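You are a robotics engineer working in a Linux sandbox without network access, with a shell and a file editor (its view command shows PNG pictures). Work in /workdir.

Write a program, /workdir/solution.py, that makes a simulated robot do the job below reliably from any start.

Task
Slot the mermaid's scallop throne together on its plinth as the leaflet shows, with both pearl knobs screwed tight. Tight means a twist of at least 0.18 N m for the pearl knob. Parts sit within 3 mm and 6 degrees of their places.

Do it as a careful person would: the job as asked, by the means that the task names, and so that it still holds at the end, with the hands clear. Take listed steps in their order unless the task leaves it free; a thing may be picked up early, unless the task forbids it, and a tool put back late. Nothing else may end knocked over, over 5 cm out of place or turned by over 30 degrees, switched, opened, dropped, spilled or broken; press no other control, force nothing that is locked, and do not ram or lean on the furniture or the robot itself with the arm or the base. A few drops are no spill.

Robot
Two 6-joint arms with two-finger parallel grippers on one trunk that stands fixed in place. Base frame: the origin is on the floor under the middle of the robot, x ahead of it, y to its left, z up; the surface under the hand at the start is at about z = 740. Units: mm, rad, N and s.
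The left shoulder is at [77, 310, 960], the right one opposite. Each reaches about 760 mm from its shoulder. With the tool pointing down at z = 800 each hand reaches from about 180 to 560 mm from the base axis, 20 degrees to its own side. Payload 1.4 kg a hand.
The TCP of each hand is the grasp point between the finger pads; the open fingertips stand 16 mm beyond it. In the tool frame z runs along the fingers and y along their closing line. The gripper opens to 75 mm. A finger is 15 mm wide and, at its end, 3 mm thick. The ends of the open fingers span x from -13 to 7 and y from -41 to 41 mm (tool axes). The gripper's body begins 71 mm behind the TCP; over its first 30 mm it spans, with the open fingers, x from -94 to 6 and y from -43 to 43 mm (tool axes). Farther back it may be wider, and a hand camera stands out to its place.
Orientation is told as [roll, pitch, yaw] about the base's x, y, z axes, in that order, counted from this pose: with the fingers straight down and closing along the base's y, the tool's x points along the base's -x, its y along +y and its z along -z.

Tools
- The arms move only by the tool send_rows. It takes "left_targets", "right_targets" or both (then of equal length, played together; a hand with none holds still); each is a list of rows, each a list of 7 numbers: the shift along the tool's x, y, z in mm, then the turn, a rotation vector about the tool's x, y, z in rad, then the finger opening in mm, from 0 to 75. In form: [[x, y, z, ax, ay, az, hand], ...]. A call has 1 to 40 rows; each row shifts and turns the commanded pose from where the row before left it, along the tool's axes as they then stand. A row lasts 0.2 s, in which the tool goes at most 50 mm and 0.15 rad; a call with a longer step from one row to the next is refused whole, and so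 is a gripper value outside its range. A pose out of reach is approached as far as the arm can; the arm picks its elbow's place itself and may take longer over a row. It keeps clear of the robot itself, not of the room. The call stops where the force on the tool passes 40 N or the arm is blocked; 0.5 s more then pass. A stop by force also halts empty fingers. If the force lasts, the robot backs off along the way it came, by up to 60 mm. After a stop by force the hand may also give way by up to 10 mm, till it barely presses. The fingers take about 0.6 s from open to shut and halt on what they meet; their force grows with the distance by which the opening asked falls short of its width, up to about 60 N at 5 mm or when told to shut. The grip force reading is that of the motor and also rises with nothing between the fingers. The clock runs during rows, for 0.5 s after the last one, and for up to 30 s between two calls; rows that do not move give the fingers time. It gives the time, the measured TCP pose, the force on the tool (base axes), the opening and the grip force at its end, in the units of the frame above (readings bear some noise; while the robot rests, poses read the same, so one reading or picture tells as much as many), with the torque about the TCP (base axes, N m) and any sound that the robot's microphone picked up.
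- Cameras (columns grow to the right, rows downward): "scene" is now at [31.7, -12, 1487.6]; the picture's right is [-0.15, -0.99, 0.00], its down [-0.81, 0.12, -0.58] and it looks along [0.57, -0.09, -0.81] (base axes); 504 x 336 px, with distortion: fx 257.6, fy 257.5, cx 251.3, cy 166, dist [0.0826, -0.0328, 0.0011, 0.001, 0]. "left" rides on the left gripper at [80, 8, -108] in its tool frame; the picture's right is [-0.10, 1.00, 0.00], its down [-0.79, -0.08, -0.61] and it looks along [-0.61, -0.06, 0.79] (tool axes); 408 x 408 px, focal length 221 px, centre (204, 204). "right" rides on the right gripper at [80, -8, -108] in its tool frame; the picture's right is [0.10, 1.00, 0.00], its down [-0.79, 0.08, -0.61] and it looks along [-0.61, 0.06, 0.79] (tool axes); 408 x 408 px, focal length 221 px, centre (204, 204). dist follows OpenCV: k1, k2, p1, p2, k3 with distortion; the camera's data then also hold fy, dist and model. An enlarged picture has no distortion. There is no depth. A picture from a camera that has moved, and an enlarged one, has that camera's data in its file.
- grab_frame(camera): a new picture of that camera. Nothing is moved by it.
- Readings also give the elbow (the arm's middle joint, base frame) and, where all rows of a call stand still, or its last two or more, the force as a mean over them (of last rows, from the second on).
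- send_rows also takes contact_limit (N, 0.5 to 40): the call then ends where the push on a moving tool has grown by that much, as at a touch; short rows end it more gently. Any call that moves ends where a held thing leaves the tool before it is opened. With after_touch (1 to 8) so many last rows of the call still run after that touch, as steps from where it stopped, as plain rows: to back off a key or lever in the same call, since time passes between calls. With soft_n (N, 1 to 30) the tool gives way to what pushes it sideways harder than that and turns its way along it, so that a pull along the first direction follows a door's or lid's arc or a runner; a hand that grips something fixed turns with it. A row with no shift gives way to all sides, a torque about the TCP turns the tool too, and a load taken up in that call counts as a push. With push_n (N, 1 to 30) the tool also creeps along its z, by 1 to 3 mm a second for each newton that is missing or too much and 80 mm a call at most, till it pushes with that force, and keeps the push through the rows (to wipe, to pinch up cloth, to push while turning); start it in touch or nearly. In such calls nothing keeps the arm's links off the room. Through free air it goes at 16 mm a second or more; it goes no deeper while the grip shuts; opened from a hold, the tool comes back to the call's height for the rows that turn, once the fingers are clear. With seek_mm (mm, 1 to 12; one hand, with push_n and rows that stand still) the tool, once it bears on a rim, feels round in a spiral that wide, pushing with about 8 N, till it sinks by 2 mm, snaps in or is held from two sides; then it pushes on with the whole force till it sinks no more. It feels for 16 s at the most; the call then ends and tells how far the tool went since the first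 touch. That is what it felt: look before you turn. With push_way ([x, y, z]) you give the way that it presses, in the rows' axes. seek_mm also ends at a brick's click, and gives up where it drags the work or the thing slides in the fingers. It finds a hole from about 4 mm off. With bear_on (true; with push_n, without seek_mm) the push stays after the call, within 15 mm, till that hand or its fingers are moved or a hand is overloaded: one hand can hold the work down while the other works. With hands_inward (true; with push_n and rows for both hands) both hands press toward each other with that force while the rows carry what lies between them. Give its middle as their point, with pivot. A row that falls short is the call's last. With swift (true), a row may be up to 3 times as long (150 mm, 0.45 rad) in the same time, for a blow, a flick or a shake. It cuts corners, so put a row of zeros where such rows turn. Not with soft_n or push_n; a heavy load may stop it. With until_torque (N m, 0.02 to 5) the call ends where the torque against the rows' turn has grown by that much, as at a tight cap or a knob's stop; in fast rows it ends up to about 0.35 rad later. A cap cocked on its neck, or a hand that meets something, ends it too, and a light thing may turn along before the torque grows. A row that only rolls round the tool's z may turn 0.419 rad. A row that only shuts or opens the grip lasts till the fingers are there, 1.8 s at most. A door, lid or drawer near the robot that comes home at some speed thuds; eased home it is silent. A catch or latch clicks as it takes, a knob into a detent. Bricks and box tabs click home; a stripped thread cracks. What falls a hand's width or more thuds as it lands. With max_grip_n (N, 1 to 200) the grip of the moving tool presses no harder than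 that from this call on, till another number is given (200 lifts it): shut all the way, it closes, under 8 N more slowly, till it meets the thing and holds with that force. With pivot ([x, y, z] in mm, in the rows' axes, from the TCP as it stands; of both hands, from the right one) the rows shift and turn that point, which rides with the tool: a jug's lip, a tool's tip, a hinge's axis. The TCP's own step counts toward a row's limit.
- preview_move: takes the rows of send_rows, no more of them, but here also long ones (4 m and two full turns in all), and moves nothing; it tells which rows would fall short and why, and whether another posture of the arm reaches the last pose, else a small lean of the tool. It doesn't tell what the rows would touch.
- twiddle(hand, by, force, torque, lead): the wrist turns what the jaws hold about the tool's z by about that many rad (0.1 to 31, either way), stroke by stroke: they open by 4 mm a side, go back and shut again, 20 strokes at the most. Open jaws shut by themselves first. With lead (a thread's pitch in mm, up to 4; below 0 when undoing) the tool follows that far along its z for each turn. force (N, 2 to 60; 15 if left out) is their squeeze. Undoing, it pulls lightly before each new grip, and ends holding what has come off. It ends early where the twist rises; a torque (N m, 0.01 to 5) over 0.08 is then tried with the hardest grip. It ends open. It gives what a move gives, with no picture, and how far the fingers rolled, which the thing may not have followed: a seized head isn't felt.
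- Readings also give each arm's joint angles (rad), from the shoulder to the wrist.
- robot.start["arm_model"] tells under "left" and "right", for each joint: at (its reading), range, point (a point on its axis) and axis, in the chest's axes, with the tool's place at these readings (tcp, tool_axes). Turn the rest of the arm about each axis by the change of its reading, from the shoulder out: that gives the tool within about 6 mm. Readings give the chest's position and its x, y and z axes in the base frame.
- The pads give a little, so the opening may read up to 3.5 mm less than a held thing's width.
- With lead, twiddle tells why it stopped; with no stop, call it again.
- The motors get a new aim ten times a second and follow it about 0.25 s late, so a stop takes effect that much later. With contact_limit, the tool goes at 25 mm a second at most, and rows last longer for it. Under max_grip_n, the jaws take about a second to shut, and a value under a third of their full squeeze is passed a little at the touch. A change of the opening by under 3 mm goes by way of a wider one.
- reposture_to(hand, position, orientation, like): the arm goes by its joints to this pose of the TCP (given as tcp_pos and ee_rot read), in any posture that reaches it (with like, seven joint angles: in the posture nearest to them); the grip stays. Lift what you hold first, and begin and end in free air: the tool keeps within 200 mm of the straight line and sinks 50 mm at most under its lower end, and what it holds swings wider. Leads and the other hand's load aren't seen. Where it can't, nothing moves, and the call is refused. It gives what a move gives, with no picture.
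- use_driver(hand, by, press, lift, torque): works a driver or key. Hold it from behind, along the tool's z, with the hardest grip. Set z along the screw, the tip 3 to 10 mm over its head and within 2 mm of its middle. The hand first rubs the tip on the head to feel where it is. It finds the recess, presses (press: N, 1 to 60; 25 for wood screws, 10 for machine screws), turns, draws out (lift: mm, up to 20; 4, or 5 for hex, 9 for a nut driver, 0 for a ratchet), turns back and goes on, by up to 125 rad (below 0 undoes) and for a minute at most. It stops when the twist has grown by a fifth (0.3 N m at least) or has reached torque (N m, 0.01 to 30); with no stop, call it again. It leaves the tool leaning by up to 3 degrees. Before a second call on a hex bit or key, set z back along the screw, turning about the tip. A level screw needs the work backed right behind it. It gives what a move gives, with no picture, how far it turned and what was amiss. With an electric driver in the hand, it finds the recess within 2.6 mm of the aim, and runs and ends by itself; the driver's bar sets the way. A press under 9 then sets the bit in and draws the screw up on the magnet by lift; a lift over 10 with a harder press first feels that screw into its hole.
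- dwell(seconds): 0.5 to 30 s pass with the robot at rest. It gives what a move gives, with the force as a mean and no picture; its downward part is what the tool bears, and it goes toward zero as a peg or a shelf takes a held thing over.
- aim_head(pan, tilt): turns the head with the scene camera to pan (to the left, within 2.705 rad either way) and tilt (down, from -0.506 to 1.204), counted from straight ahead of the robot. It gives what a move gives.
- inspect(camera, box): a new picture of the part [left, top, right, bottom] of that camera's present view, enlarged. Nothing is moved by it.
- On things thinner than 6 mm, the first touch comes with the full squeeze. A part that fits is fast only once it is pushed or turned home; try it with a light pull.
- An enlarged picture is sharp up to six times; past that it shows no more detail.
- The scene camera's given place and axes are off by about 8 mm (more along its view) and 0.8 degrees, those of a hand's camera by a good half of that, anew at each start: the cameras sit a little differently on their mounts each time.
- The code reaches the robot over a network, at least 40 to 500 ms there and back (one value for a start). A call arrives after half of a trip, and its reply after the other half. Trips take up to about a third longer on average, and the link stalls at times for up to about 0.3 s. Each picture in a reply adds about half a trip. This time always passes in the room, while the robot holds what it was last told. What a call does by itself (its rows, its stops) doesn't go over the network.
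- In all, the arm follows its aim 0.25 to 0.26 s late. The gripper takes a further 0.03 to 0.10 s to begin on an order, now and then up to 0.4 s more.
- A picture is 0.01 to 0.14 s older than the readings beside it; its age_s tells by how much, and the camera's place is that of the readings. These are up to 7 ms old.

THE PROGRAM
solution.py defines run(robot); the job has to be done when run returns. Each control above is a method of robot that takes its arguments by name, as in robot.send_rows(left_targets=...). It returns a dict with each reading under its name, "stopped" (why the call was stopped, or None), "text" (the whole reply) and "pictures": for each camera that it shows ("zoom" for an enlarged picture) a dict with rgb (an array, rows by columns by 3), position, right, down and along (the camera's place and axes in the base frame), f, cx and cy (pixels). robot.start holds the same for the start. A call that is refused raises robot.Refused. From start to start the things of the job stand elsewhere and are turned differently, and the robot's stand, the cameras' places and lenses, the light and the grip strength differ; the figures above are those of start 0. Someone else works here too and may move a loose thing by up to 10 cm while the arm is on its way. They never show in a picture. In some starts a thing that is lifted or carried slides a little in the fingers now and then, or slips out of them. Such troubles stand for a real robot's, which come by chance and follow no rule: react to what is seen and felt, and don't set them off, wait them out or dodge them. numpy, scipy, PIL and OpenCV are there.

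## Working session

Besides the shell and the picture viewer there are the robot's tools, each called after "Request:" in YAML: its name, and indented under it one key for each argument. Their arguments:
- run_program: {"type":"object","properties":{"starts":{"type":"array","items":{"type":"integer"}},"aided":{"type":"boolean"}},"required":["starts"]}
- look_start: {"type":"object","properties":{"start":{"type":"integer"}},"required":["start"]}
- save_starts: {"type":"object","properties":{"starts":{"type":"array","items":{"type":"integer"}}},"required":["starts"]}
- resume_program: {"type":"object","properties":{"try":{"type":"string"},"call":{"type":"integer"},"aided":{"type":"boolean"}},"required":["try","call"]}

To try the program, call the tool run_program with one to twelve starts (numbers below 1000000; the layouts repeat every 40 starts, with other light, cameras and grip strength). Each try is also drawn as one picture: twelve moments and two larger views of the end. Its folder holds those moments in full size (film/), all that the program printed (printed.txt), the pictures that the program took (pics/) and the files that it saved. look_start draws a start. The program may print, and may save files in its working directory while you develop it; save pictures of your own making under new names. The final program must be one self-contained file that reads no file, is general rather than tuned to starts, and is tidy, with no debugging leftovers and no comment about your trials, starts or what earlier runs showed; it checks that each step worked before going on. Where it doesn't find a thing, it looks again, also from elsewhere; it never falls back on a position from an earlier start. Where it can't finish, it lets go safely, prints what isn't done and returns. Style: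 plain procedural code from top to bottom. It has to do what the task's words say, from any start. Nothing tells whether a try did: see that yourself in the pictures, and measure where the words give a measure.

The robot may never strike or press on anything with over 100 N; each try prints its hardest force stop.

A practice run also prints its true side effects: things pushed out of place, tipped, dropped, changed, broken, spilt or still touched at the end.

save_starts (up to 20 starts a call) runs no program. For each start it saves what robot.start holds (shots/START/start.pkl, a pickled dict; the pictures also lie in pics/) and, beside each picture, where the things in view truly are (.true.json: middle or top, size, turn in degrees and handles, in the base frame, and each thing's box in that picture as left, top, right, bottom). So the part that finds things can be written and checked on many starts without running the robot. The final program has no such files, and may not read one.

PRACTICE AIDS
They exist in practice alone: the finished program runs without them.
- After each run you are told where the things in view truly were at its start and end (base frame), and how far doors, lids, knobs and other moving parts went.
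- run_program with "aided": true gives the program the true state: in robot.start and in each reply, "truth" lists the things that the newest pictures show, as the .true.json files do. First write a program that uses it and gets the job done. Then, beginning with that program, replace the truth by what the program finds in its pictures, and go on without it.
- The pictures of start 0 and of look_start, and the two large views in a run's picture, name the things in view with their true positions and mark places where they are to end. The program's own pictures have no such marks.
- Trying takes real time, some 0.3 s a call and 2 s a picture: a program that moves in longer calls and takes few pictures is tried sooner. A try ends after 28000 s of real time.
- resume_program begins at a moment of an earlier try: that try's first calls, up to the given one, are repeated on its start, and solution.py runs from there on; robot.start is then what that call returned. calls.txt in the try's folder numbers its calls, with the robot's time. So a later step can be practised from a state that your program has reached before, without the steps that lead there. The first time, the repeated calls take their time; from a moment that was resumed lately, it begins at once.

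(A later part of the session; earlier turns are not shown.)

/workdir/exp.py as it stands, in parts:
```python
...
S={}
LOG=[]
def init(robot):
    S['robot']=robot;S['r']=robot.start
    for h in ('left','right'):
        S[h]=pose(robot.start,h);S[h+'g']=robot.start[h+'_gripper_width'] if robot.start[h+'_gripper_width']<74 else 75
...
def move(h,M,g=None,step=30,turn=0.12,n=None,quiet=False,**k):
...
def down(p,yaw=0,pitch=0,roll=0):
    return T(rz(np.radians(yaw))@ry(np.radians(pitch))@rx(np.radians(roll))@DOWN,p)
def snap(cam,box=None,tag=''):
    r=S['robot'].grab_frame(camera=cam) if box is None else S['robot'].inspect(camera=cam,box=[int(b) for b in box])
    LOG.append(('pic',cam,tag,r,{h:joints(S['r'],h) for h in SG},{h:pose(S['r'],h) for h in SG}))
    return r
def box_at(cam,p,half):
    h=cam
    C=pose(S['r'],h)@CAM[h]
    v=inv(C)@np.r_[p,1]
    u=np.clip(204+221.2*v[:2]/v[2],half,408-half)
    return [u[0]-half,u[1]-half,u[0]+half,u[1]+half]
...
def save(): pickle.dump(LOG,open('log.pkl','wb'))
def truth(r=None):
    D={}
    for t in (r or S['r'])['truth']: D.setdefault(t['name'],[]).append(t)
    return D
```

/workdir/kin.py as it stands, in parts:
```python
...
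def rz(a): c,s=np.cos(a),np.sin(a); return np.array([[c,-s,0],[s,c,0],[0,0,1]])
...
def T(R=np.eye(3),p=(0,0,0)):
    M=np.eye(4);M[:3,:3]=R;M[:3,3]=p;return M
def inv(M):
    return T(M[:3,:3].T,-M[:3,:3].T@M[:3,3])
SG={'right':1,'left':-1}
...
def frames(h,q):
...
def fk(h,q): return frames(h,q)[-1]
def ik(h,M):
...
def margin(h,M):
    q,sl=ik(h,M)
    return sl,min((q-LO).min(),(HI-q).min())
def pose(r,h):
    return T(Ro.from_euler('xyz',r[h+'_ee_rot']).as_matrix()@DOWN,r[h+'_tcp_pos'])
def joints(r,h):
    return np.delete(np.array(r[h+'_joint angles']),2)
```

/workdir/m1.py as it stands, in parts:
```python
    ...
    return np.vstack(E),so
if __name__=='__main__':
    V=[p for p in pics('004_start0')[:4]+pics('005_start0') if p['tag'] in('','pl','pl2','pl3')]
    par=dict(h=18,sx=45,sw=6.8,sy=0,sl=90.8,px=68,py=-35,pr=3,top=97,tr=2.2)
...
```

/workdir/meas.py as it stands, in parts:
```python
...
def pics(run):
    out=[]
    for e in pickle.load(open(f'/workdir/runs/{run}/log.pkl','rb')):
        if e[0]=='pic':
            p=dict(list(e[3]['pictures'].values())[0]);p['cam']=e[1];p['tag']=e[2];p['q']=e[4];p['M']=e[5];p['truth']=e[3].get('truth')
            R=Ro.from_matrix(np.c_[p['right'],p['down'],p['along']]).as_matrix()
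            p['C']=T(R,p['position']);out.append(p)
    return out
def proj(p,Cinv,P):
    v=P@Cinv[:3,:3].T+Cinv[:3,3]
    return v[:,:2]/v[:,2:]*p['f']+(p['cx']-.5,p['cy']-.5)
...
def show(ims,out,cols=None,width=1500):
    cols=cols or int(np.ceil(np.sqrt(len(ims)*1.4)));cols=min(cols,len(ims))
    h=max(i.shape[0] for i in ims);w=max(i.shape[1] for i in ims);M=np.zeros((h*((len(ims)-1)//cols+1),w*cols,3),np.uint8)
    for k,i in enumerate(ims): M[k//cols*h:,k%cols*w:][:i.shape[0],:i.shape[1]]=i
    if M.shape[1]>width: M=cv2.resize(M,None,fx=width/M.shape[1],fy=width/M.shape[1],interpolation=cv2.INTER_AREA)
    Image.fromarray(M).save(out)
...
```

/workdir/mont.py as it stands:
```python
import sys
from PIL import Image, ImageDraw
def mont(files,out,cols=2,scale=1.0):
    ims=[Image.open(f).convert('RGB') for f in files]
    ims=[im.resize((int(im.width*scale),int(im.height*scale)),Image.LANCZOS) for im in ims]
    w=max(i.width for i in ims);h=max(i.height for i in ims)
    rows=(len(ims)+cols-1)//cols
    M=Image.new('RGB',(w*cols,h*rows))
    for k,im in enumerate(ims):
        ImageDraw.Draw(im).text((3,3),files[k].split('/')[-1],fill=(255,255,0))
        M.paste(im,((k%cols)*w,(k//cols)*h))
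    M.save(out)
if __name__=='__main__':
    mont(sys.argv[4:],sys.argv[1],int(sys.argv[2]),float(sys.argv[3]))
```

```bash
cd /workdir; grep -v "rib'" runs/006_start0/printed.txt | cut -c1-260; P=runs/006_start0/pics; python3 mont.py v/a.png 4 1.0 $(ls $P/0*.png | tail -n +4)
```

```text
4.4 left [330. 230. 950.] err [0.8  0.6  0.7  0.29 0.1  0.4 ] F [-1.5, -1.4, -0.8] 29.7 None []
6.1 right [400. -30. 930.] err [ 0.6  -0.8   1.4   0.   -0.4   0.29] F [0.0, -1.0, 1.6] 29.7 None []
9.6 right [400. -30. 930.] err [-0.4  -0.6  -3.3  -0.37  0.32 -0.09] F [6.2, 4.5, 0.5] 29.7 None []
13.1 left [330. 250. 950.] err [-0.2  -0.2  -0.8  -0.17 -0.23 -0.17] F [-1.6, -0.3, -0.6] 0.1 None []
16.8 right [ 415. -103.  860.] err [-1.6  -1.   -3.   -0.31  0.47  0.48] F [0.9, 0.6, -1.2] 0.0 None []
18.1 right [ 415. -103.  768.] err [ 0.7  -0.4   1.7  -0.02 -0.11  0.2 ] F [-3.1, -1.1, 1.6] 0.0 None []
    {'name': 'throne plinth', 'centre': [508.0, -123.0, 789.0], 'size': [190.0, 150.0, 97.0], 'yaw': -102.0, 'tilt': 0, 'foot_top_z': [740.0, 837.0]}
21.1 right [ 445. -109.  768.] err [-18.1    3.5    1.1   -0.04   3.46   0.51] F [-4.1, 0.4, 0.9] 0.0 None []
    {'name': 'throne plinth', 'centre': [508.0, -123.0, 789.0], 'size': [190.0, 150.0, 97.0], 'yaw': -102.0, 'tilt': 0, 'foot_top_z': [740.0, 837.0]}
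22.0 right [ 406.9 -105.5  769.1] err [14.1  -1.3  -4.    0.7  -2.25 -0.33] F [3.4, 0.7, 0.9] 0.0 None []
24.1 right [ 346.9 -205.5  919.1] err [ 9.    0.3  -8.7   0.75 -3.43 -0.5 ] F [1.7, 1.4, 0.1] 0.0 None []
25.6 left [435. 215. 900.] err [-0.6   0.1   0.8  -0.24 -0.78  0.52] F [-4.2, 0.0, -1.1] 0.1 None []
27.2 left [435. 215. 768.] err [10.2  -2.8  16.3  -0.7  -2.62  0.11] F [-1.9, -0.2, 5.2] 0.1 None []
30.4 left [470. 209. 768.] err [-15.9    2.7   24.4    0.57   2.93   0.4 ] F [-7.7, 0.1, 9.9] 0.1 None []
31.3 left [450. 209. 768.] err [ 4.9  -0.1  19.3  -0.32 -1.28  0.18] F [0.9, 0.0, 7.9] 0.1 None []
33.1 left [390. 259. 918.] err [-0.1   0.5  -2.7   0.02  0.11  0.06] F [1.0, -0.3, -0.8] 0.1 None []
```

View /workdir/v/a.png

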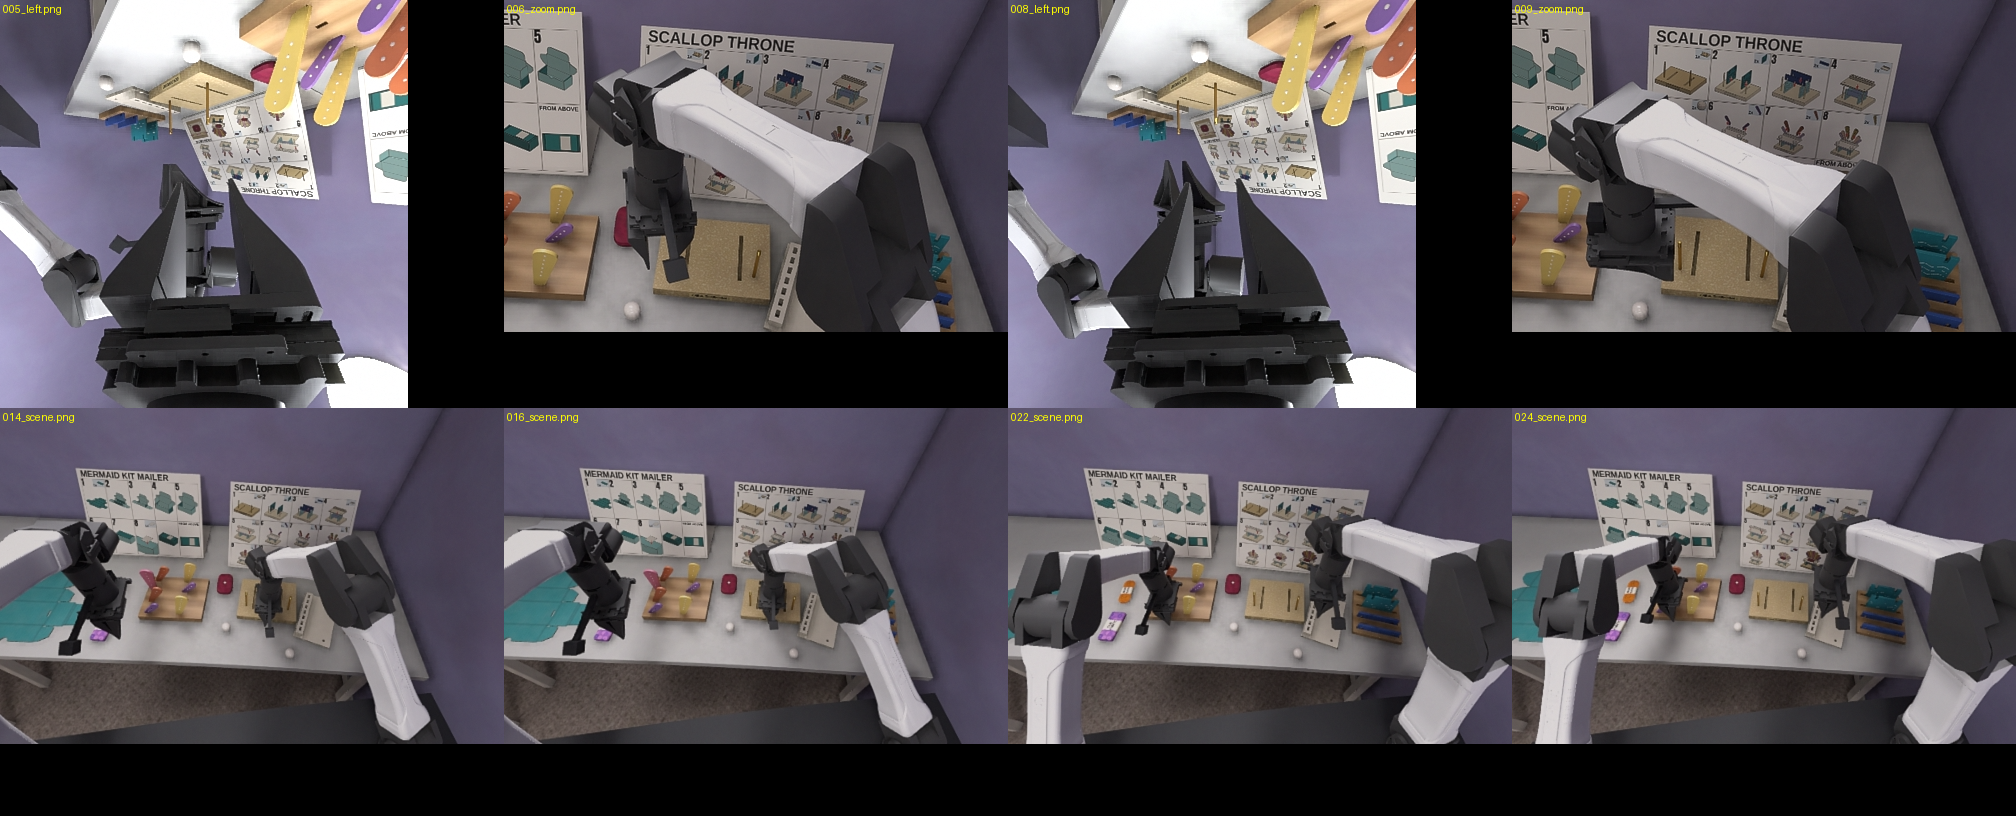

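```bash
cd /workdir; cat >> kin.py <<'EOF'
AX=lambda h:[(2,SG[h]),(1,1),(1,1),(1,1),(2,-SG[h]),(0,SG[h])]
def jac(h,q,p=None):
    F=frames(h,q);p=F[-1][:3,3] if p is None else p
    return np.array([np.r_[np.cross(f[:3,k]*s,p-f[:3,3]),f[:3,k]*s] for f,(k,s) in zip(F,AX(h))]).T
EOF
python3 - <<'EOF'
from meas import *
for run,sl in (('004_start0',slice(0,44,3)),('006_start0',slice(None))):
  for e in [e for e in pickle.load(open(f'runs/{run}/log.pkl','rb')) if e[0]=='move'][sl]:
    _,h,M,r=e
    q=ik(h,pose(r,h))[0];qc=ik(h,M)[0];J=jac(h,q)
    tau=J.T@np.r_[np.array(r[h+'_wrist_force'])/1000,r[h+'_moment']]
    print(h[0],'dq mrad',(1000*(qc-joints(r,h))).round(0),'tau',tau)
EOF
```

```text
r dq mrad [ -0.  -5.  12. -17.  -2.   6.] tau [ 0.35  1.02  1.69  1.16 -0.03 -0.11]
r dq mrad [ -0.  -5.  12. -15.  -2.   6.] tau [ 0.22  0.21  0.41  0.31 -0.05 -0.05]
r dq mrad [  1.  -2.   7. -13.  -2.   7.] tau [ 0.03  0.4   0.22 -0.06  0.   -0.03]
r dq mrad [  1.  -7.  15. -11.  -2.   5.] tau [ 0.25  0.37  0.88  0.71 -0.08 -0.1 ]
r dq mrad [ 2. -1.  9. -2. -2.  8.] tau [-0.26  0.45  0.47  0.19  0.11 -0.01]
r dq mrad [-1. -4. 12. -6. -2.  3.] tau [ 0.14  0.   -0.21 -0.24 -0.09  0.05]
r dq mrad [ -2. -10.   3.  -4.  -2.   1.] tau [-0.03 -0.43 -0.54 -0.31 -0.01  0.06]
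r dq mrad [-3. -5.  0. -2. -2.  1.] tau [-0.08  0.35  0.33  0.13 -0.    0.01]
r dq mrad [-3.  3. -5.  3. -2.  0.] tau [ 0.21  0.25  0.41  0.29 -0.04 -0.02]
r dq mrad [-2.  2.  4.  1. -2.  1.] tau [ 0.03  0.37  0.53  0.31  0.02 -0.01]
r dq mrad [ 0. -8.  8. -6. -2.  4.] tau [ 0.29 -0.16 -0.28 -0.2  -0.11  0.03]
r dq mrad [  2. -14.   9.  -7.  -2.   7.] tau [ 0.06 -0.13 -0.33 -0.27 -0.03  0.  ]
r dq mrad [ -0. -11.   2.   1.  -2.   5.] tau [-0.03  0.49  0.46  0.16  0.04  0.02]
r dq mrad [ -0. -11.   7.  -1.  -2.   5.] tau [-0.07  0.08 -0.43 -0.51  0.03  0.06]
r dq mrad [ -1. -11.  14. -11.  -2.   3.] tau [ 0.08  0.05  0.13  0.1   0.03 -0.03]
l dq mrad [-1.  3.  4. -1. -7. -6.] tau [ 0.52  0.17  0.67  0.35 -0.24  0.06]
r dq mrad [-0.  7. -5.  4. -5.  6.] tau [-0.35 -0.62 -0.2   0.22  0.1  -0.03]
r dq mrad [-0. -8. -1.  0. -2. -2.] tau [-0.15 -0.44 -1.69 -1.79  0.12 -0.24]
l dq mrad [-1.  5. -7.  8.  4.  4.] tau [ 0.19  0.15  0.52  0.32 -0.1  -0.02]
r dq mrad [-1. -7. -2. -1. -0.  8.] tau [ 0.06  0.34 -0.08 -0.31  0.03  0.01]
r dq mrad [ 1.  4.  1. -2. -2.  4.] tau [ 0.21  0.02  0.91  0.86 -0.1  -0.07]
r dq mrad [-15.   3. -14. -45.  25.  -5.] tau [ 0.94  0.37  1.11  0.93 -0.35 -0.02]
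r dq mrad [ 14. -12.  15.  39.  -7.   8.] tau [-0.38 -1.   -1.37 -0.77  0.07  0.04]
r dq mrad [  6.  16. -47.  89.  -2.  -2.] tau [ 0.23 -0.19 -0.67 -0.53 -0.19  0.1 ]
l dq mrad [  1.  17. -22.  18.   2.  -7.] tau [ 0.39  0.57  1.28  0.88 -0.13 -0.  ]
l dq mrad [ 0. 39. 10. -2.  2. -2.] tau [ 0.28 -2.04 -0.73  0.2   0.04 -0.03]
l dq mrad [ -0.  53.  -5. -98.   2.  -7.] tau [ 0.55 -3.62 -0.34  1.27 -0.01  0.15]
l dq mrad [  2.  38.  16. -34.   2.   0.] tau [-0.12 -3.93 -2.54 -0.65  0.19  0.03]
l dq mrad [ 2. -3. -7.  9. -0.  0.] tau [ 0.05  0.15 -0.18 -0.33 -0.03  0.02]
```

```bash
cd /workdir; cat >> exp.py <<'EOF'
KP=np.array([80,80,80,10,10,10.])
def loaded(h,M,F,tau=(0,0,0),p=None):
    q=ik(h,M)[0]
    return fk(h,q+jac(h,q,p).T@np.r_[np.array(F)/1000,tau]/KP)
def axes(z,y,p):
    z=np.array(z,float);z/=np.linalg.norm(z);y=np.array(y,float);y-=z*(y@z);y/=np.linalg.norm(y)
    return T(np.c_[np.cross(y,z),y,z],p)
def scene_at(p,half,tag=''):
    c=snap('scene')['pictures']['scene'] if 'sc' not in S else S['sc']
    S['sc']=c
    d=np.array(p)-c['position'];u=np.array([d@c['right'],d@c['down']])/(d@c['along'])*c['f']+(c['cx'],c['cy'])
    return snap('scene',[u[0]-1.5*half,u[1]-half,u[0]+1.5*half,u[1]+half],tag)
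EOF
cat > solution.py <<'EOF'
import sys;sys.path.append('/workdir')
from exp import *
def run(robot):
    init(robot)
    def rep(*names):
        r=snap('scene')
        for t in r['truth']:
            if any(n in t['name'] for n in names): print('   ',t['name'],t['centre'],t['yaw'],t['tilt'])
    robot.aim_head(pan=0,tilt=0.9)
    h='right'
    p=np.array([400,-20,1000]);v=p-(35,0,1490);v=v/np.linalg.norm(v)
    for M,g in ((axes((0,1,0),-v,p),6),(axes((0,1,0),np.cross(v,(0,1,0)),p),6),(axes((0,1,0),np.cross(v,(0,1,0)),p),75)):
        print(ik(h,M),margin(h,M))
    move(h,down((380,-60,990),45,-45),g=6)
    M=axes((.2,1,-.15),-v,p);M=axes(np.cross(v,np.cross((.2,1,0),v)),-v,p);print(ik(h,M))
    if margin(h,M)[1]<0: M=M@T(rz(np.pi));print(ik(h,M))
    move(h,M);scene_at(p-(0,70,0),55,'side')
    M2=M@T(rz(np.pi/2))
    if margin(h,M2)[1]<0: M2=M@T(rz(-np.pi/2))
    move(h,M2);scene_at(p-(0,70,0),55,'top')
    move(h,M2,g=75);scene_at(p-(0,70,0),55,'top75')
    move(h,down((400,-100,900),-12,-30),g=0)
    M=down((425,-105,765),-12,-30)
    move(h,T(p=(-20,4,0))@M)
    for f in (3,6,10,15):
        move(h,loaded(h,M,(f*.98,-f*.2,0)),step=10);rep('plinth')
    move(h,T(p=(-20,4,0))@M,step=10)
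    move(h,down((320,-250,950)))
    h='left'
    M=down((455,205,765),-9,-40)
    move(h,T(p=(-50,4,100))@M,g=0)
    move(h,T(p=(-30,4,0))@M)
    for f in (3,6,10,15):
        move(h,loaded(h,M,(f*.98,-f*.15,0)),step=10);rep('pink')
    move(h,T(p=(-30,4,0))@M,step=10)
    move(h,T(p=(-50,4,150))@M)
    save()
EOF
```

```text
(no output)
```

Request:
run_program:
  starts: [0]
  aided: true

```text
start 0: the program ran to its end; ended at 46 s after 33 calls; force stops 0; side effects: none; picture: runs/007_start0/film.png
truly, at the start (base frame, mm): throne plinth middle [508.0, -123.0, 789.0], turned -102.0 degrees; teal side panel middle [441.0, -441.0, 783.0], turned -110.0 degrees; blue cross rail middle [362.0, -412.0, 763.0], turned -110.0 degrees; teal side panel middle [480.0, -456.0, 783.0], turned -110.0 degrees; blue cross rail middle [401.0, -427.0, 763.0], turned -110.0 degrees; throne seat middle [426.0, -270.0, 751.0], turned -26.0 degrees; pink shell rib middle [580.0, 255.0, 808.0], turned -99.0 degrees; yellow shell rib middle [603.0, 131.0, 803.0], turned -99.0 degrees; yellow shell rib middle [479.0, 151.0, 803.0], turned -99.0 degrees; orange shell rib middle [535.0, 240.0, 792.0], turned -99.0 degrees; orange shell rib middle [618.0, 227.0, 792.0], turned -99.0 degrees; purple shell rib middle [562.0, 138.0, 780.0], turned -99.0 degrees; purple shell rib middle [494.0, 250.0, 780.0], turned -99.0 degrees; red velvet cushion middle [592.0, 18.0, 749.0], turned -7.0 degrees; pearl knob middle [422.0, 21.0, 752.0], turned 107.0 degrees; pearl knob middle [319.0, -160.0, 752.0], turned 179.0 degrees
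truly, at the end (base frame, mm): throne plinth middle [508.0, -123.0, 789.0], turned -102.0 degrees; teal side panel middle [441.0, -441.0, 783.0], turned -110.0 degrees; blue cross rail middle [362.0, -412.0, 763.0], turned -110.0 degrees; teal side panel middle [480.0, -456.0, 783.0], turned -110.0 degrees; blue cross rail middle [401.0, -427.0, 763.0], turned -110.0 degrees; throne seat middle [426.0, -270.0, 751.0], turned -26.0 degrees; pink shell rib middle [602.0, 251.0, 808.0], turned -99.0 degrees; yellow shell rib middle [621.0, 128.0, 803.0], turned -99.0 degrees; yellow shell rib middle [497.0, 148.0, 803.0], turned -100.0 degrees; orange shell rib middle [554.0, 237.0, 792.0], turned -99.0 degrees; orange shell rib middle [637.0, 223.0, 792.0], turned -99.0 degrees; purple shell rib middle [580.0, 134.0, 780.0], turned -99.0 degrees; purple shell rib middle [514.0, 247.0, 780.0], turned -99.0 degrees; red velvet cushion middle [592.0, 18.0, 749.0], turned -7.0 degrees; pearl knob middle [422.0, 21.0, 752.0], turned 107.0 degrees; pearl knob middle [319.0, -160.0, 752.0], turned 179.0 degrees
 []
(array([ 0.3 ,  0.45,  2.25, -1.28,  0.45,  1.07]), np.float64(238.9582030130254))
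6.6 right [ 400.  -20. 1000.] err [ 0.6   0.6   1.9  -0.07 -0.16 -0.24] F [-0.4, 0.7, 1.0] 6.7 None []
10.3 right [ 400.  -20. 1000.] err [ 1.1  -0.7  -1.    0.04  0.41 -0.13] F [1.1, 0.3, -2.1] 6.7 None []
11.6 right [ 400.  -20. 1000.] err [ 0.3   0.4  -0.4  -0.01  0.12 -0.03] F [2.2, 0.6, -1.6] 74.7 None []
16.4 right [ 400. -100.  900.] err [-1.1   1.1   1.2   0.03 -0.32  0.25] F [-0.4, -0.6, -0.5] 0.0 None []
18.0 right [ 405. -101.  765.] err [ 0.2  -0.3   1.9  -0.02 -0.55 -0.15] F [0.1, 0.1, 1.9] 0.0 None []
19.6 right [ 443.95 -104.23  774.31] err [-9.45  0.23 -1.91 -0.51  1.56  0.73] F [-3.1, 1.2, 1.4] 0.0 None []
    throne plinth [508.0, -123.0, 789.0] -102.0 0
20.9 right [ 462.41 -104.1   784.76] err [-26.71  -0.1  -12.16  -1.09   5.54   2.22] F [-4.8, 0.3, 2.6] 0.0 None []
    throne plinth [508.0, -123.0, 789.0] -102.0 0
22.3 right [ 486.11 -104.97  800.38] err [-3.11  0.27 -4.38 -0.19  0.64  0.37] F [-1.1, -0.9, 0.5] 0.0 None []
    throne plinth [508.0, -123.0, 789.0] -102.0 0
23.8 right [ 513.96 -107.78  822.38] err [-3.96 -0.72 -5.48 -0.45  0.8   0.05] F [-2.4, -0.7, -1.1] 0.0 None []
    throne plinth [508.0, -123.0, 789.0] -102.0 0
27.1 right [ 405. -101.  765.] err [ 3.8   0.    3.7   0.06 -0.91 -0.17] F [0.1, 0.6, 0.1] 0.0 None []
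29.5 right [ 320. -250.  950.] err [-1.6   0.7  -2.5  -0.51  0.4  -0.23] F [-1.1, 0.2, -2.1] 0.0 None []
32.3 left [405. 209. 865.] err [ 0.5  -1.5   0.9   0.09 -0.01 -0.21] F [-1.2, 0.5, 0.6] 0.0 None []
33.7 left [425. 209. 765.] err [-2.2  -0.9  -1.3   0.37  0.35  0.09] F [-1.2, 0.2, 0.6] 0.0 None []
35.5 left [475.53 200.88 780.21] err [-18.53   3.52 -11.41   1.01   3.83  -0.24] F [-3.7, 0.2, 0.1] 0.0 None []
    pink shell rib [581.0, 254.0, 808.0] -99.0 0
36.9 left [495.   197.08 797.01] err [-21.1    3.82 -17.01   1.36   5.26  -0.36] F [-2.6, 0.6, 1.3] 0.0 None []
    pink shell rib [599.0, 251.0, 808.0] -99.0 4
38.4 left [519.11 192.57 821.68] err [-4.41  0.13 -6.08  0.38  0.89 -0.15] F [-1.7, 0.0, -0.6] 0.0 None []
    pink shell rib [602.0, 251.0, 808.0] -99.0 3
40.1 left [545.9  187.9  855.84] err [-5.5   0.7  -7.14  0.43  1.23 -0.35] F [0.4, 0.7, -1.2] 0.0 None []
    pink shell rib [602.0, 251.0, 808.0] -99.0 3
44.1 left [425. 209. 765.] err [ 2.9   0.9   3.3  -0.07 -1.02  0.25] F [-0.7, -0.6, 1.7] 0.0 None []
45.9 left [405. 209. 915.] err [-1.9   1.6  -4.6   0.05  0.29 -0.05] F [1.2, -0.3, -1.1] 0.0 None []
```

```bash
cd /workdir; python3 - <<'EOF'
from meas import *
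V=[p for p in pics('007_start0') if p['tag'] in('side','top','top75')]
ims=[]
for p in V:
    M=p['M']['right'];X=inv(p['C'])@M
    # rectify on tool plane
    a=np.arange(-130,130,.4);b=np.arange(-230,40,.4)
    A,B=np.meshgrid(a,b)
    P=np.c_[A.ravel(),0*A.ravel(),B.ravel()] if p['tag']=='side' else np.c_[0*A.ravel(),A.ravel(),B.ravel()]
    u=proj(p,X,P).reshape(*A.shape,2).astype(np.float32)
    im=cv2.remap(p['rgb'],u[...,0],u[...,1],cv2.INTER_CUBIC)
    im=(255*(im/255.)**.55).astype(np.uint8)
    for k in range(-120,130,20):
        x=int((k+130)/.4);im[::4,x]=(255,0,0);cv2.putText(im,str(k),(x-12,12),0,.35,(255,255,0))
    for k in range(-220,40,20):
        y=int((k+230)/.4);im[y,::4]=(255,0,0);cv2.putText(im,str(k),(2,y),0,.35,(255,255,0))
    ims.append(im)
show(ims,'v/a.png',3,2000)
EOF
```

```text
(no output)
```

View /workdir/v/a.png

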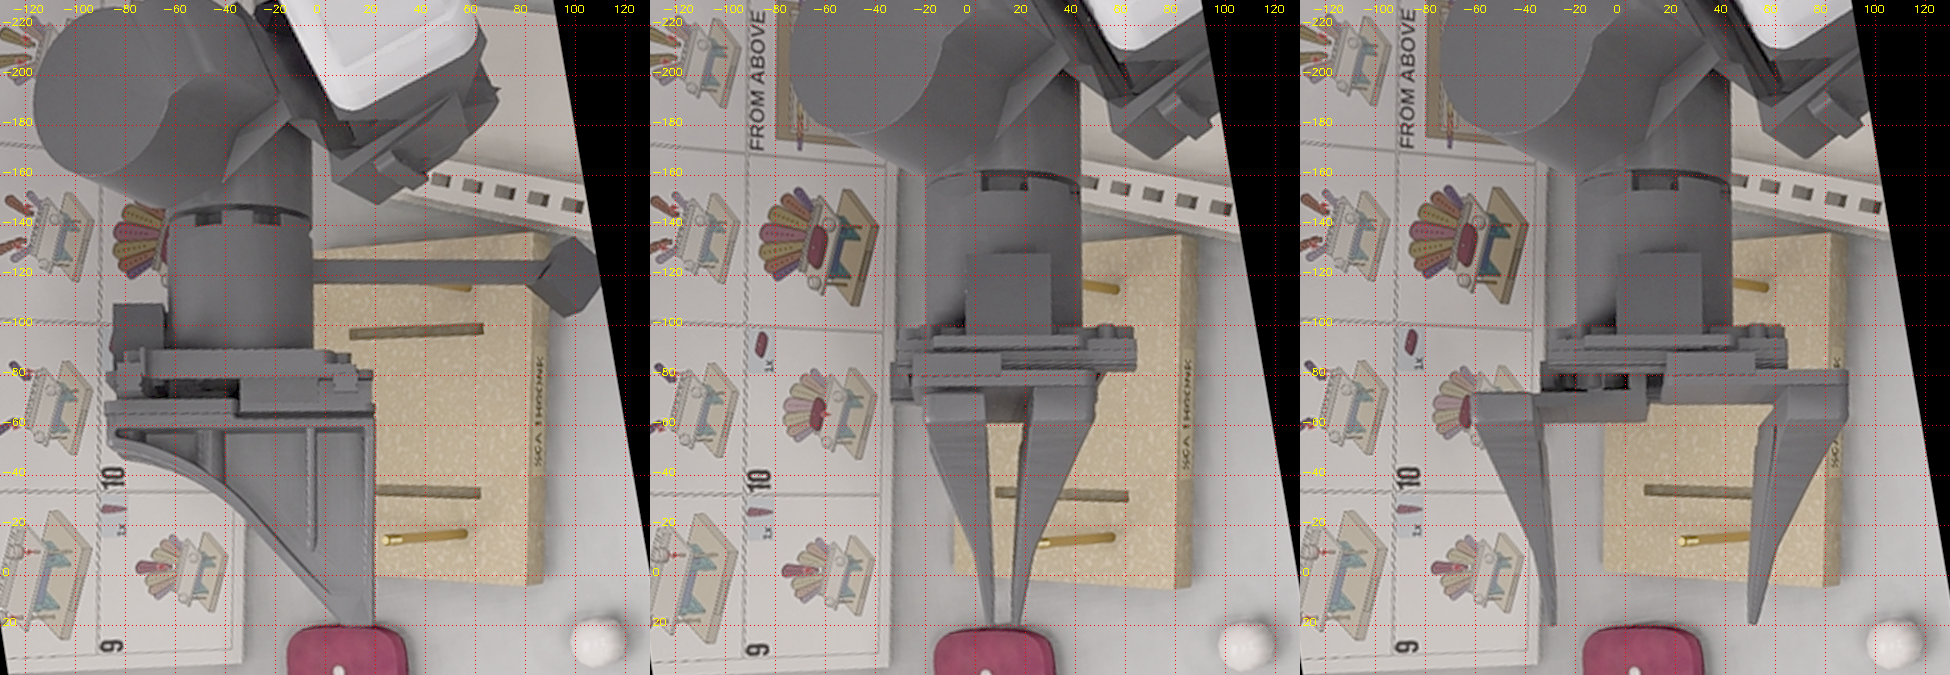

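```bash
cd /workdir
cat > m3.py <<'EOF'
from meas import *
V=[p for p in pics('005_start0') if p['tag'] in('ribs','ribs2')]
for p in V:
    if p['f']<230:
        im=p['rgb']
p=pics('003_start0') if 0 else None
import json
def load(f):
    p=json.load(open(f+'.json'));p['rgb']=np.array(Image.open(f+'.png').convert('RGB'));p['C']=T(Ro.from_matrix(np.c_[p['right'],p['down'],p['along']]).as_matrix(),p['position']);return p
def rectify(p,X,a,b,res,plane,step=20):
    A,B=np.meshgrid(np.arange(*a,res),np.arange(b[1],b[0],-res))
    P=np.c_[A.ravel(),B.ravel(),0*A.ravel()+plane[1]] if plane[0]=='z' else np.c_[A.ravel(),0*A.ravel()+plane[1],B.ravel()]
    u=proj(p,X,P).reshape(*A.shape,2).astype(np.float32)
    im=cv2.remap(p['rgb'],u[...,0],u[...,1],cv2.INTER_CUBIC)
    for k in range(int(np.ceil(a[0]/step))*step,a[1],step):
        x=int((k-a[0])/res);im[::4,x]=(255,0,0);cv2.putText(im,str(k),(x-12,12),0,.35,(255,255,0))
    for k in range(int(b[0]//step+1)*step,b[1],step):
        y=int((b[1]-k)/res);im[y,::4]=(255,0,0);cv2.putText(im,str(k),(2,y),0,.35,(255,255,0))
    return im
if __name__=='__main__':
    W=T(rz(np.radians(-99)),(550,190,740))
    W2=T(rz(np.radians(-110)),(421,-434,740))
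    s=load('runs/003_start0/pics/011_zoom')
    show([rectify(V[1],inv(V[1]['C'])@W,(-130,130),(-130,130),.5,('z',20)),rectify(s,inv(s['C'])@W2,(-130,130),(-130,130),.5,('z',18))],'v/a.png',2)
EOF
python3 m3.py
```

```text
(no output)
```

View /workdir/v/a.png

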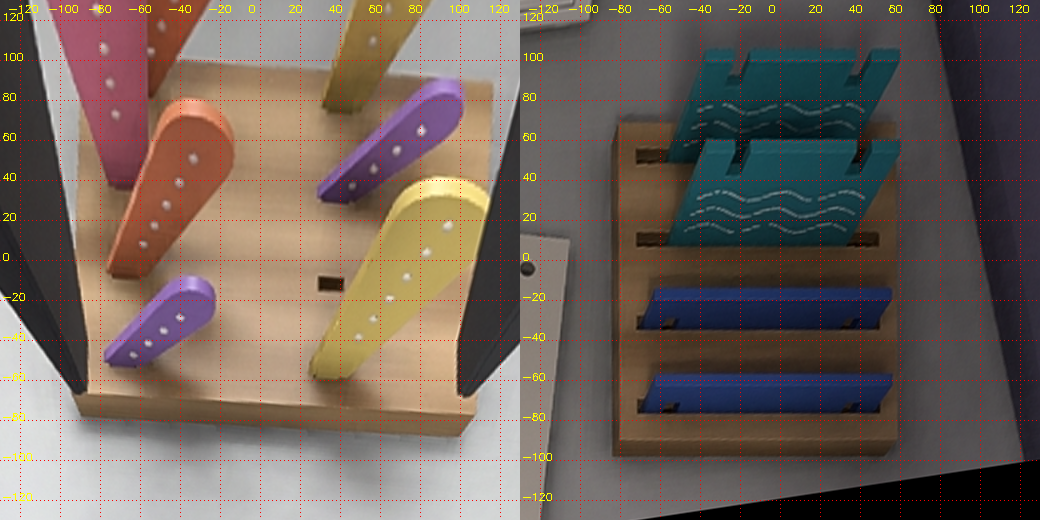

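```bash
cd /workdir; cat > solution.py <<'EOF'
import sys;sys.path.append('/workdir')
from exp import *
def rep(*names):
    r=snap('scene')
    for t in r['truth']:
        if any(n in t['name'] for n in names): print('   ',t['name'],t['centre'],t['yaw'],t['tilt'],t['foot_top_z'])
def run(robot):
    init(robot)
    D=truth()
    robot.aim_head(pan=0,tilt=1.05)
    move('right',down((260,-380,950)))
    h='left'
    for name,k,off in (('pink shell rib',0,0),('yellow shell rib',1,6),('orange shell rib',0,12),('purple shell rib',1,15)):
        t=sorted(D[name],key=lambda t:-t['centre'][0])[-1]
        p=np.array([*t['centre'][:2],t['foot_top_z'][1]-4])+rz(np.radians(t['yaw']))@(off,0,0)
        M=down(p,t['yaw'])
        move(h,T(p=(0,0,70))@M,g=28);snap(h,tag='pre');snap(h,(84,84,324,324),'pre')
        move(h,M,step=15);move(h,M,g=0);snap(h,(104,104,304,304),'grip')
        move(h,T(p=(0,0,100))@M,step=10);snap(h,(104,104,304,304),'held')
        p=np.array([330,60,960]);v=p-(30,0,1480);v=v/np.linalg.norm(v)
        A=axes(np.cross(v,np.cross((0,-1,0),v)),v,p)
        if margin(h,A)[1]<0: A=A@T(rz(np.pi))
        print(ik(h,A))
        move(h,down(p,-90));move(h,A)
        S.pop('sc',0);scene_at(p+(0,-40,0),30,'show')
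        B=down((300+0,150-45*len([e for e in LOG if e[0]=='pic' and e[2]=='show']),740+t['size'][2]-2),-90)
        move(h,down(p,-90));move(h,B);move(h,B,g=50);move(h,T(p=(0,0,150))@B)
    rep('rib')
    move(h,down((260,400,1000)))
    h='right'
    for name in ('teal side panel','blue cross rail','pearl knob'):
        t=sorted(D[name],key=lambda t:-t['centre'][0])[0]
        if 'knob' in name: t=sorted(D[name],key=lambda t:t['centre'][1])[0]
        p=np.array([*t['centre'][:2],t['foot_top_z'][1]+(3 if 'rail' in name else -1)])
        M=down(p,t['yaw']+180 if 'knob' not in name else 0)
        move(h,T(p=(0,0,70))@M,g=28 if 'knob' not in name else 60);snap(h,tag='pre');snap(h,(84,84,324,324),'pre')
        move(h,M,step=15);move(h,M,g=0);snap(h,(104,104,304,304),'grip')
        move(h,T(p=(0,0,100))@M,step=10);snap(h,(104,104,304,304),'held')
        p=np.array([330,-60,960]);v=p-(30,0,1480);v=v/np.linalg.norm(v)
        A=axes(np.cross(v,np.cross((0,1,0),v)),v,p)
        if margin(h,A)[1]<0: A=A@T(rz(np.pi))
        move(h,down(p,90));move(h,A)
        S.pop('sc',0);scene_at(p+(0,20,0),40,'show')
        if 'knob' in name:
            move('left',down((330,130,880),-90,-50));snap('left',tag='under');snap('left',box_at('left',p,40),'under');move('left',down((260,400,1000)))
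        move(h,down(p,90));move(h,T(p=(0,0,100))@M);move(h,M,step=10);move(h,M,g=28 if 'knob' not in name else 60);move(h,T(p=(0,0,100))@M)
    rep('panel','rail','knob')
    save()
EOF
```

```text
(no output)
```

Request:
run_program:
  starts: [17]
  aided: true

```text
start 17: the program ran to its end; ended at 182 s after 124 calls; force stops 0; side effects: none; picture: runs/008_start17/film.png
truly, at the start (base frame, mm): throne plinth middle [367.0, -53.0, 789.0], turned -99.0 degrees; teal side panel middle [391.0, -393.0, 783.0], turned -114.0 degrees; blue cross rail middle [314.0, -359.0, 763.0], turned -114.0 degrees; teal side panel middle [430.0, -410.0, 783.0], turned -114.0 degrees; blue cross rail middle [353.0, -376.0, 763.0], turned -114.0 degrees; throne seat middle [279.0, -213.0, 751.0], turned -3.0 degrees; pink shell rib middle [439.0, 325.0, 808.0], turned -99.0 degrees; yellow shell rib middle [462.0, 202.0, 803.0], turned -99.0 degrees; yellow shell rib middle [337.0, 222.0, 803.0], turned -99.0 degrees; orange shell rib middle [394.0, 311.0, 792.0], turned -99.0 degrees; orange shell rib middle [477.0, 298.0, 792.0], turned -99.0 degrees; purple shell rib middle [420.0, 209.0, 780.0], turned -99.0 degrees; purple shell rib middle [353.0, 321.0, 780.0], turned -99.0 degrees; red velvet cushion middle [451.0, 89.0, 749.0], turned -7.0 degrees; pearl knob middle [236.0, 56.0, 752.0], turned 37.0 degrees; pearl knob middle [193.0, -111.0, 752.0], turned -22.0 degrees
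truly, at the end (base frame, mm): throne plinth middle [367.0, -53.0, 789.0], turned -99.0 degrees; teal side panel middle [391.0, -393.0, 783.0], turned -114.0 degrees; blue cross rail middle [314.0, -359.0, 763.0], turned -114.0 degrees; teal side panel middle [430.0, -407.0, 783.0], turned -113.0 degrees; blue cross rail middle [353.0, -374.0, 763.0], turned -113.0 degrees; throne seat middle [279.0, -213.0, 751.0], turned -3.0 degrees; pink shell rib middle [360.0, 104.0, 753.0], turned -89.0 degrees; yellow shell rib middle [461.0, 202.0, 803.0], turned -99.0 degrees; yellow shell rib middle [270.0, 22.0, 743.0], turned -168.0 degrees; orange shell rib middle [282.0, 6.0, 749.0], turned -43.0 degrees; orange shell rib middle [476.0, 298.0, 792.0], turned -99.0 degrees; purple shell rib middle [420.0, 208.0, 780.0], turned -99.0 degrees; purple shell rib middle [305.0, -11.0, 763.0], turned -133.0 degrees; red velvet cushion middle [451.0, 89.0, 749.0], turned -7.0 degrees; pearl knob middle [236.0, 56.0, 752.0], turned 37.0 degrees; pearl knob middle [192.0, -119.0, 752.0], turned -21.0 degrees
] 4.8 None []
132.1 right [330. -60. 960.] err [ 1.9   0.4  -0.3   0.29  0.11 -0.16] F [-3.8, -3.6, -2.0] 4.8 None []
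135.7 right [330. -60. 960.] err [ 0.9   1.4   1.7  -0.06 -0.33 -0.26] F [-0.1, -0.5, 1.3] 4.8 None []
139.4 right [330. -60. 960.] err [ 0.6  -0.2   1.    0.23 -0.17 -0.28] F [-0.6, -2.1, -0.9] 4.8 None []
142.2 right [ 353. -376.  881.] err [-1.3   0.7   0.3   0.05  0.1   0.12] F [-2.6, 0.7, -0.2] 4.8 None []
144.7 right [ 353. -376.  781.] err [ 1.7   1.4   3.2  -0.09 -0.21  0.  ] F [-2.8, -0.9, 1.4] 4.8 None []
145.7 right [ 353. -376.  781.] err [-0.1   0.    2.   -0.05 -0.1  -0.11] F [-0.3, 0.0, 0.9] 27.9 None []
147.1 right [ 353. -376.  881.] err [-1.    0.2  -1.2  -0.06  0.15 -0.11] F [-2.6, 0.6, -1.3] 27.9 None []
150.0 right [ 193. -111.  833.] err [ 2.3  -0.9   1.6   0.    0.11 -0.11] F [-2.6, -2.2, -0.5] 60.0 None []
151.8 right [ 193. -111.  763.] err [0.9  1.6  1.1  0.23 0.   0.11] F [0.1, -0.6, 2.2] 60.0 None []
152.9 right [ 193. -111.  763.] err [ 1.3   1.3   0.9   0.17 -0.   -0.11] F [0.3, -0.6, 1.5] 26.1 None []
155.6 right [ 193. -111.  863.] err [ 0.3  -0.7  -1.6  -0.17  0.29 -0.11] F [0.8, -0.3, 0.0] 26.1 None []
159.0 right [330. -60. 960.] err [ 0.4   0.2  -1.2   0.17 -0.06 -0.27] F [-3.3, -3.9, -2.2] 25.6 None []
162.6 right [330. -60. 960.] err [ 0.3   1.3   0.5  -0.26 -0.21 -0.26] F [0.1, -0.1, 1.0] 25.6 None []
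166.3 left [330. 130. 880.] err [-2.7   1.6  -1.    0.27  0.26  0.48] F [-0.3, 0.2, 0.4] 50.1 None []
170.0 left [ 260.  400. 1000.] err [ 0.8   0.5  -1.3  -0.   -0.29 -0.46] F [0.8, 0.1, 0.7] 50.1 None []
173.6 right [330. -60. 960.] err [-0.3  -0.2  -0.5   0.29  0.23 -0.27] F [-3.0, -3.4, -2.0] 25.6 None []
177.0 right [ 193. -111.  863.] err [ 0.3  -0.2  -1.6  -0.11  0.17  0.17] F [1.8, 2.4, 0.1] 25.6 None []
179.5 right [ 193. -111.  763.] err [ 0.4   0.9   1.2   0.17 -0.11 -0.11] F [-0.7, -0.4, 3.8] 25.6 None []
180.5 right [ 193. -111.  763.] err [-0.1   0.9   1.3   0.11 -0.11 -0.11] F [0.0, 0.5, 0.4] 59.5 None []
181.9 right [ 193. -111.  863.] err [ 1.4  -1.3  -2.8  -0.11  0.11 -0.29] F [-1.5, 0.6, -2.8] 59.5 None []
    teal side panel [391.0, -393.0, 783.0] -114.0 0 [748.0, 818.0]
    blue cross rail [314.0, -359.0, 763.0] -114.0 0 [748.0, 778.0]
    teal side panel [430.0, -407.0, 783.0] -113.0 0 [748.0, 818.0]
    blue cross rail [353.0, -374.0, 763.0] -113.0 0 [748.0, 778.0]
    pearl knob [236.0, 56.0, 752.0] 37.0 0 [740.0, 764.0]
    pearl knob [192.0, -119.0, 752.0] -21.0 0 [740.0, 764.0]
```

```bash
cd /workdir; python3 - <<'EOF'
from meas import *
V=pics('008_start17')
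show([p['rgb'] for p in V if p['tag']=='show']+[p['rgb'] for p in V if p['tag']=='under'],'v/a.png',3,1512)
show([p['rgb'] for p in V if p['tag']=='held']+[p['rgb'] for p in V if p['tag']=='grip'][:1],'v/b.png',4,1300)
EOF
grep -E "rib|reach|lip|thud" runs/008_start17/printed.txt | cut -c1-220
```

```text
    pink shell rib [360.0, 104.0, 753.0] -89.0 81 [739.0, 766.0]
    yellow shell rib [461.0, 202.0, 803.0] -99.0 2 [744.0, 861.0]
    yellow shell rib [270.0, 22.0, 743.0] -168.0 90 [740.0, 746.0]
    orange shell rib [282.0, 6.0, 749.0] -43.0 90 [746.0, 752.0]
    orange shell rib [476.0, 298.0, 792.0] -99.0 2 [744.0, 840.0]
    purple shell rib [420.0, 208.0, 780.0] -99.0 2 [744.0, 815.0]
    purple shell rib [305.0, -11.0, 763.0] -133.0 90 [760.0, 766.0]
```

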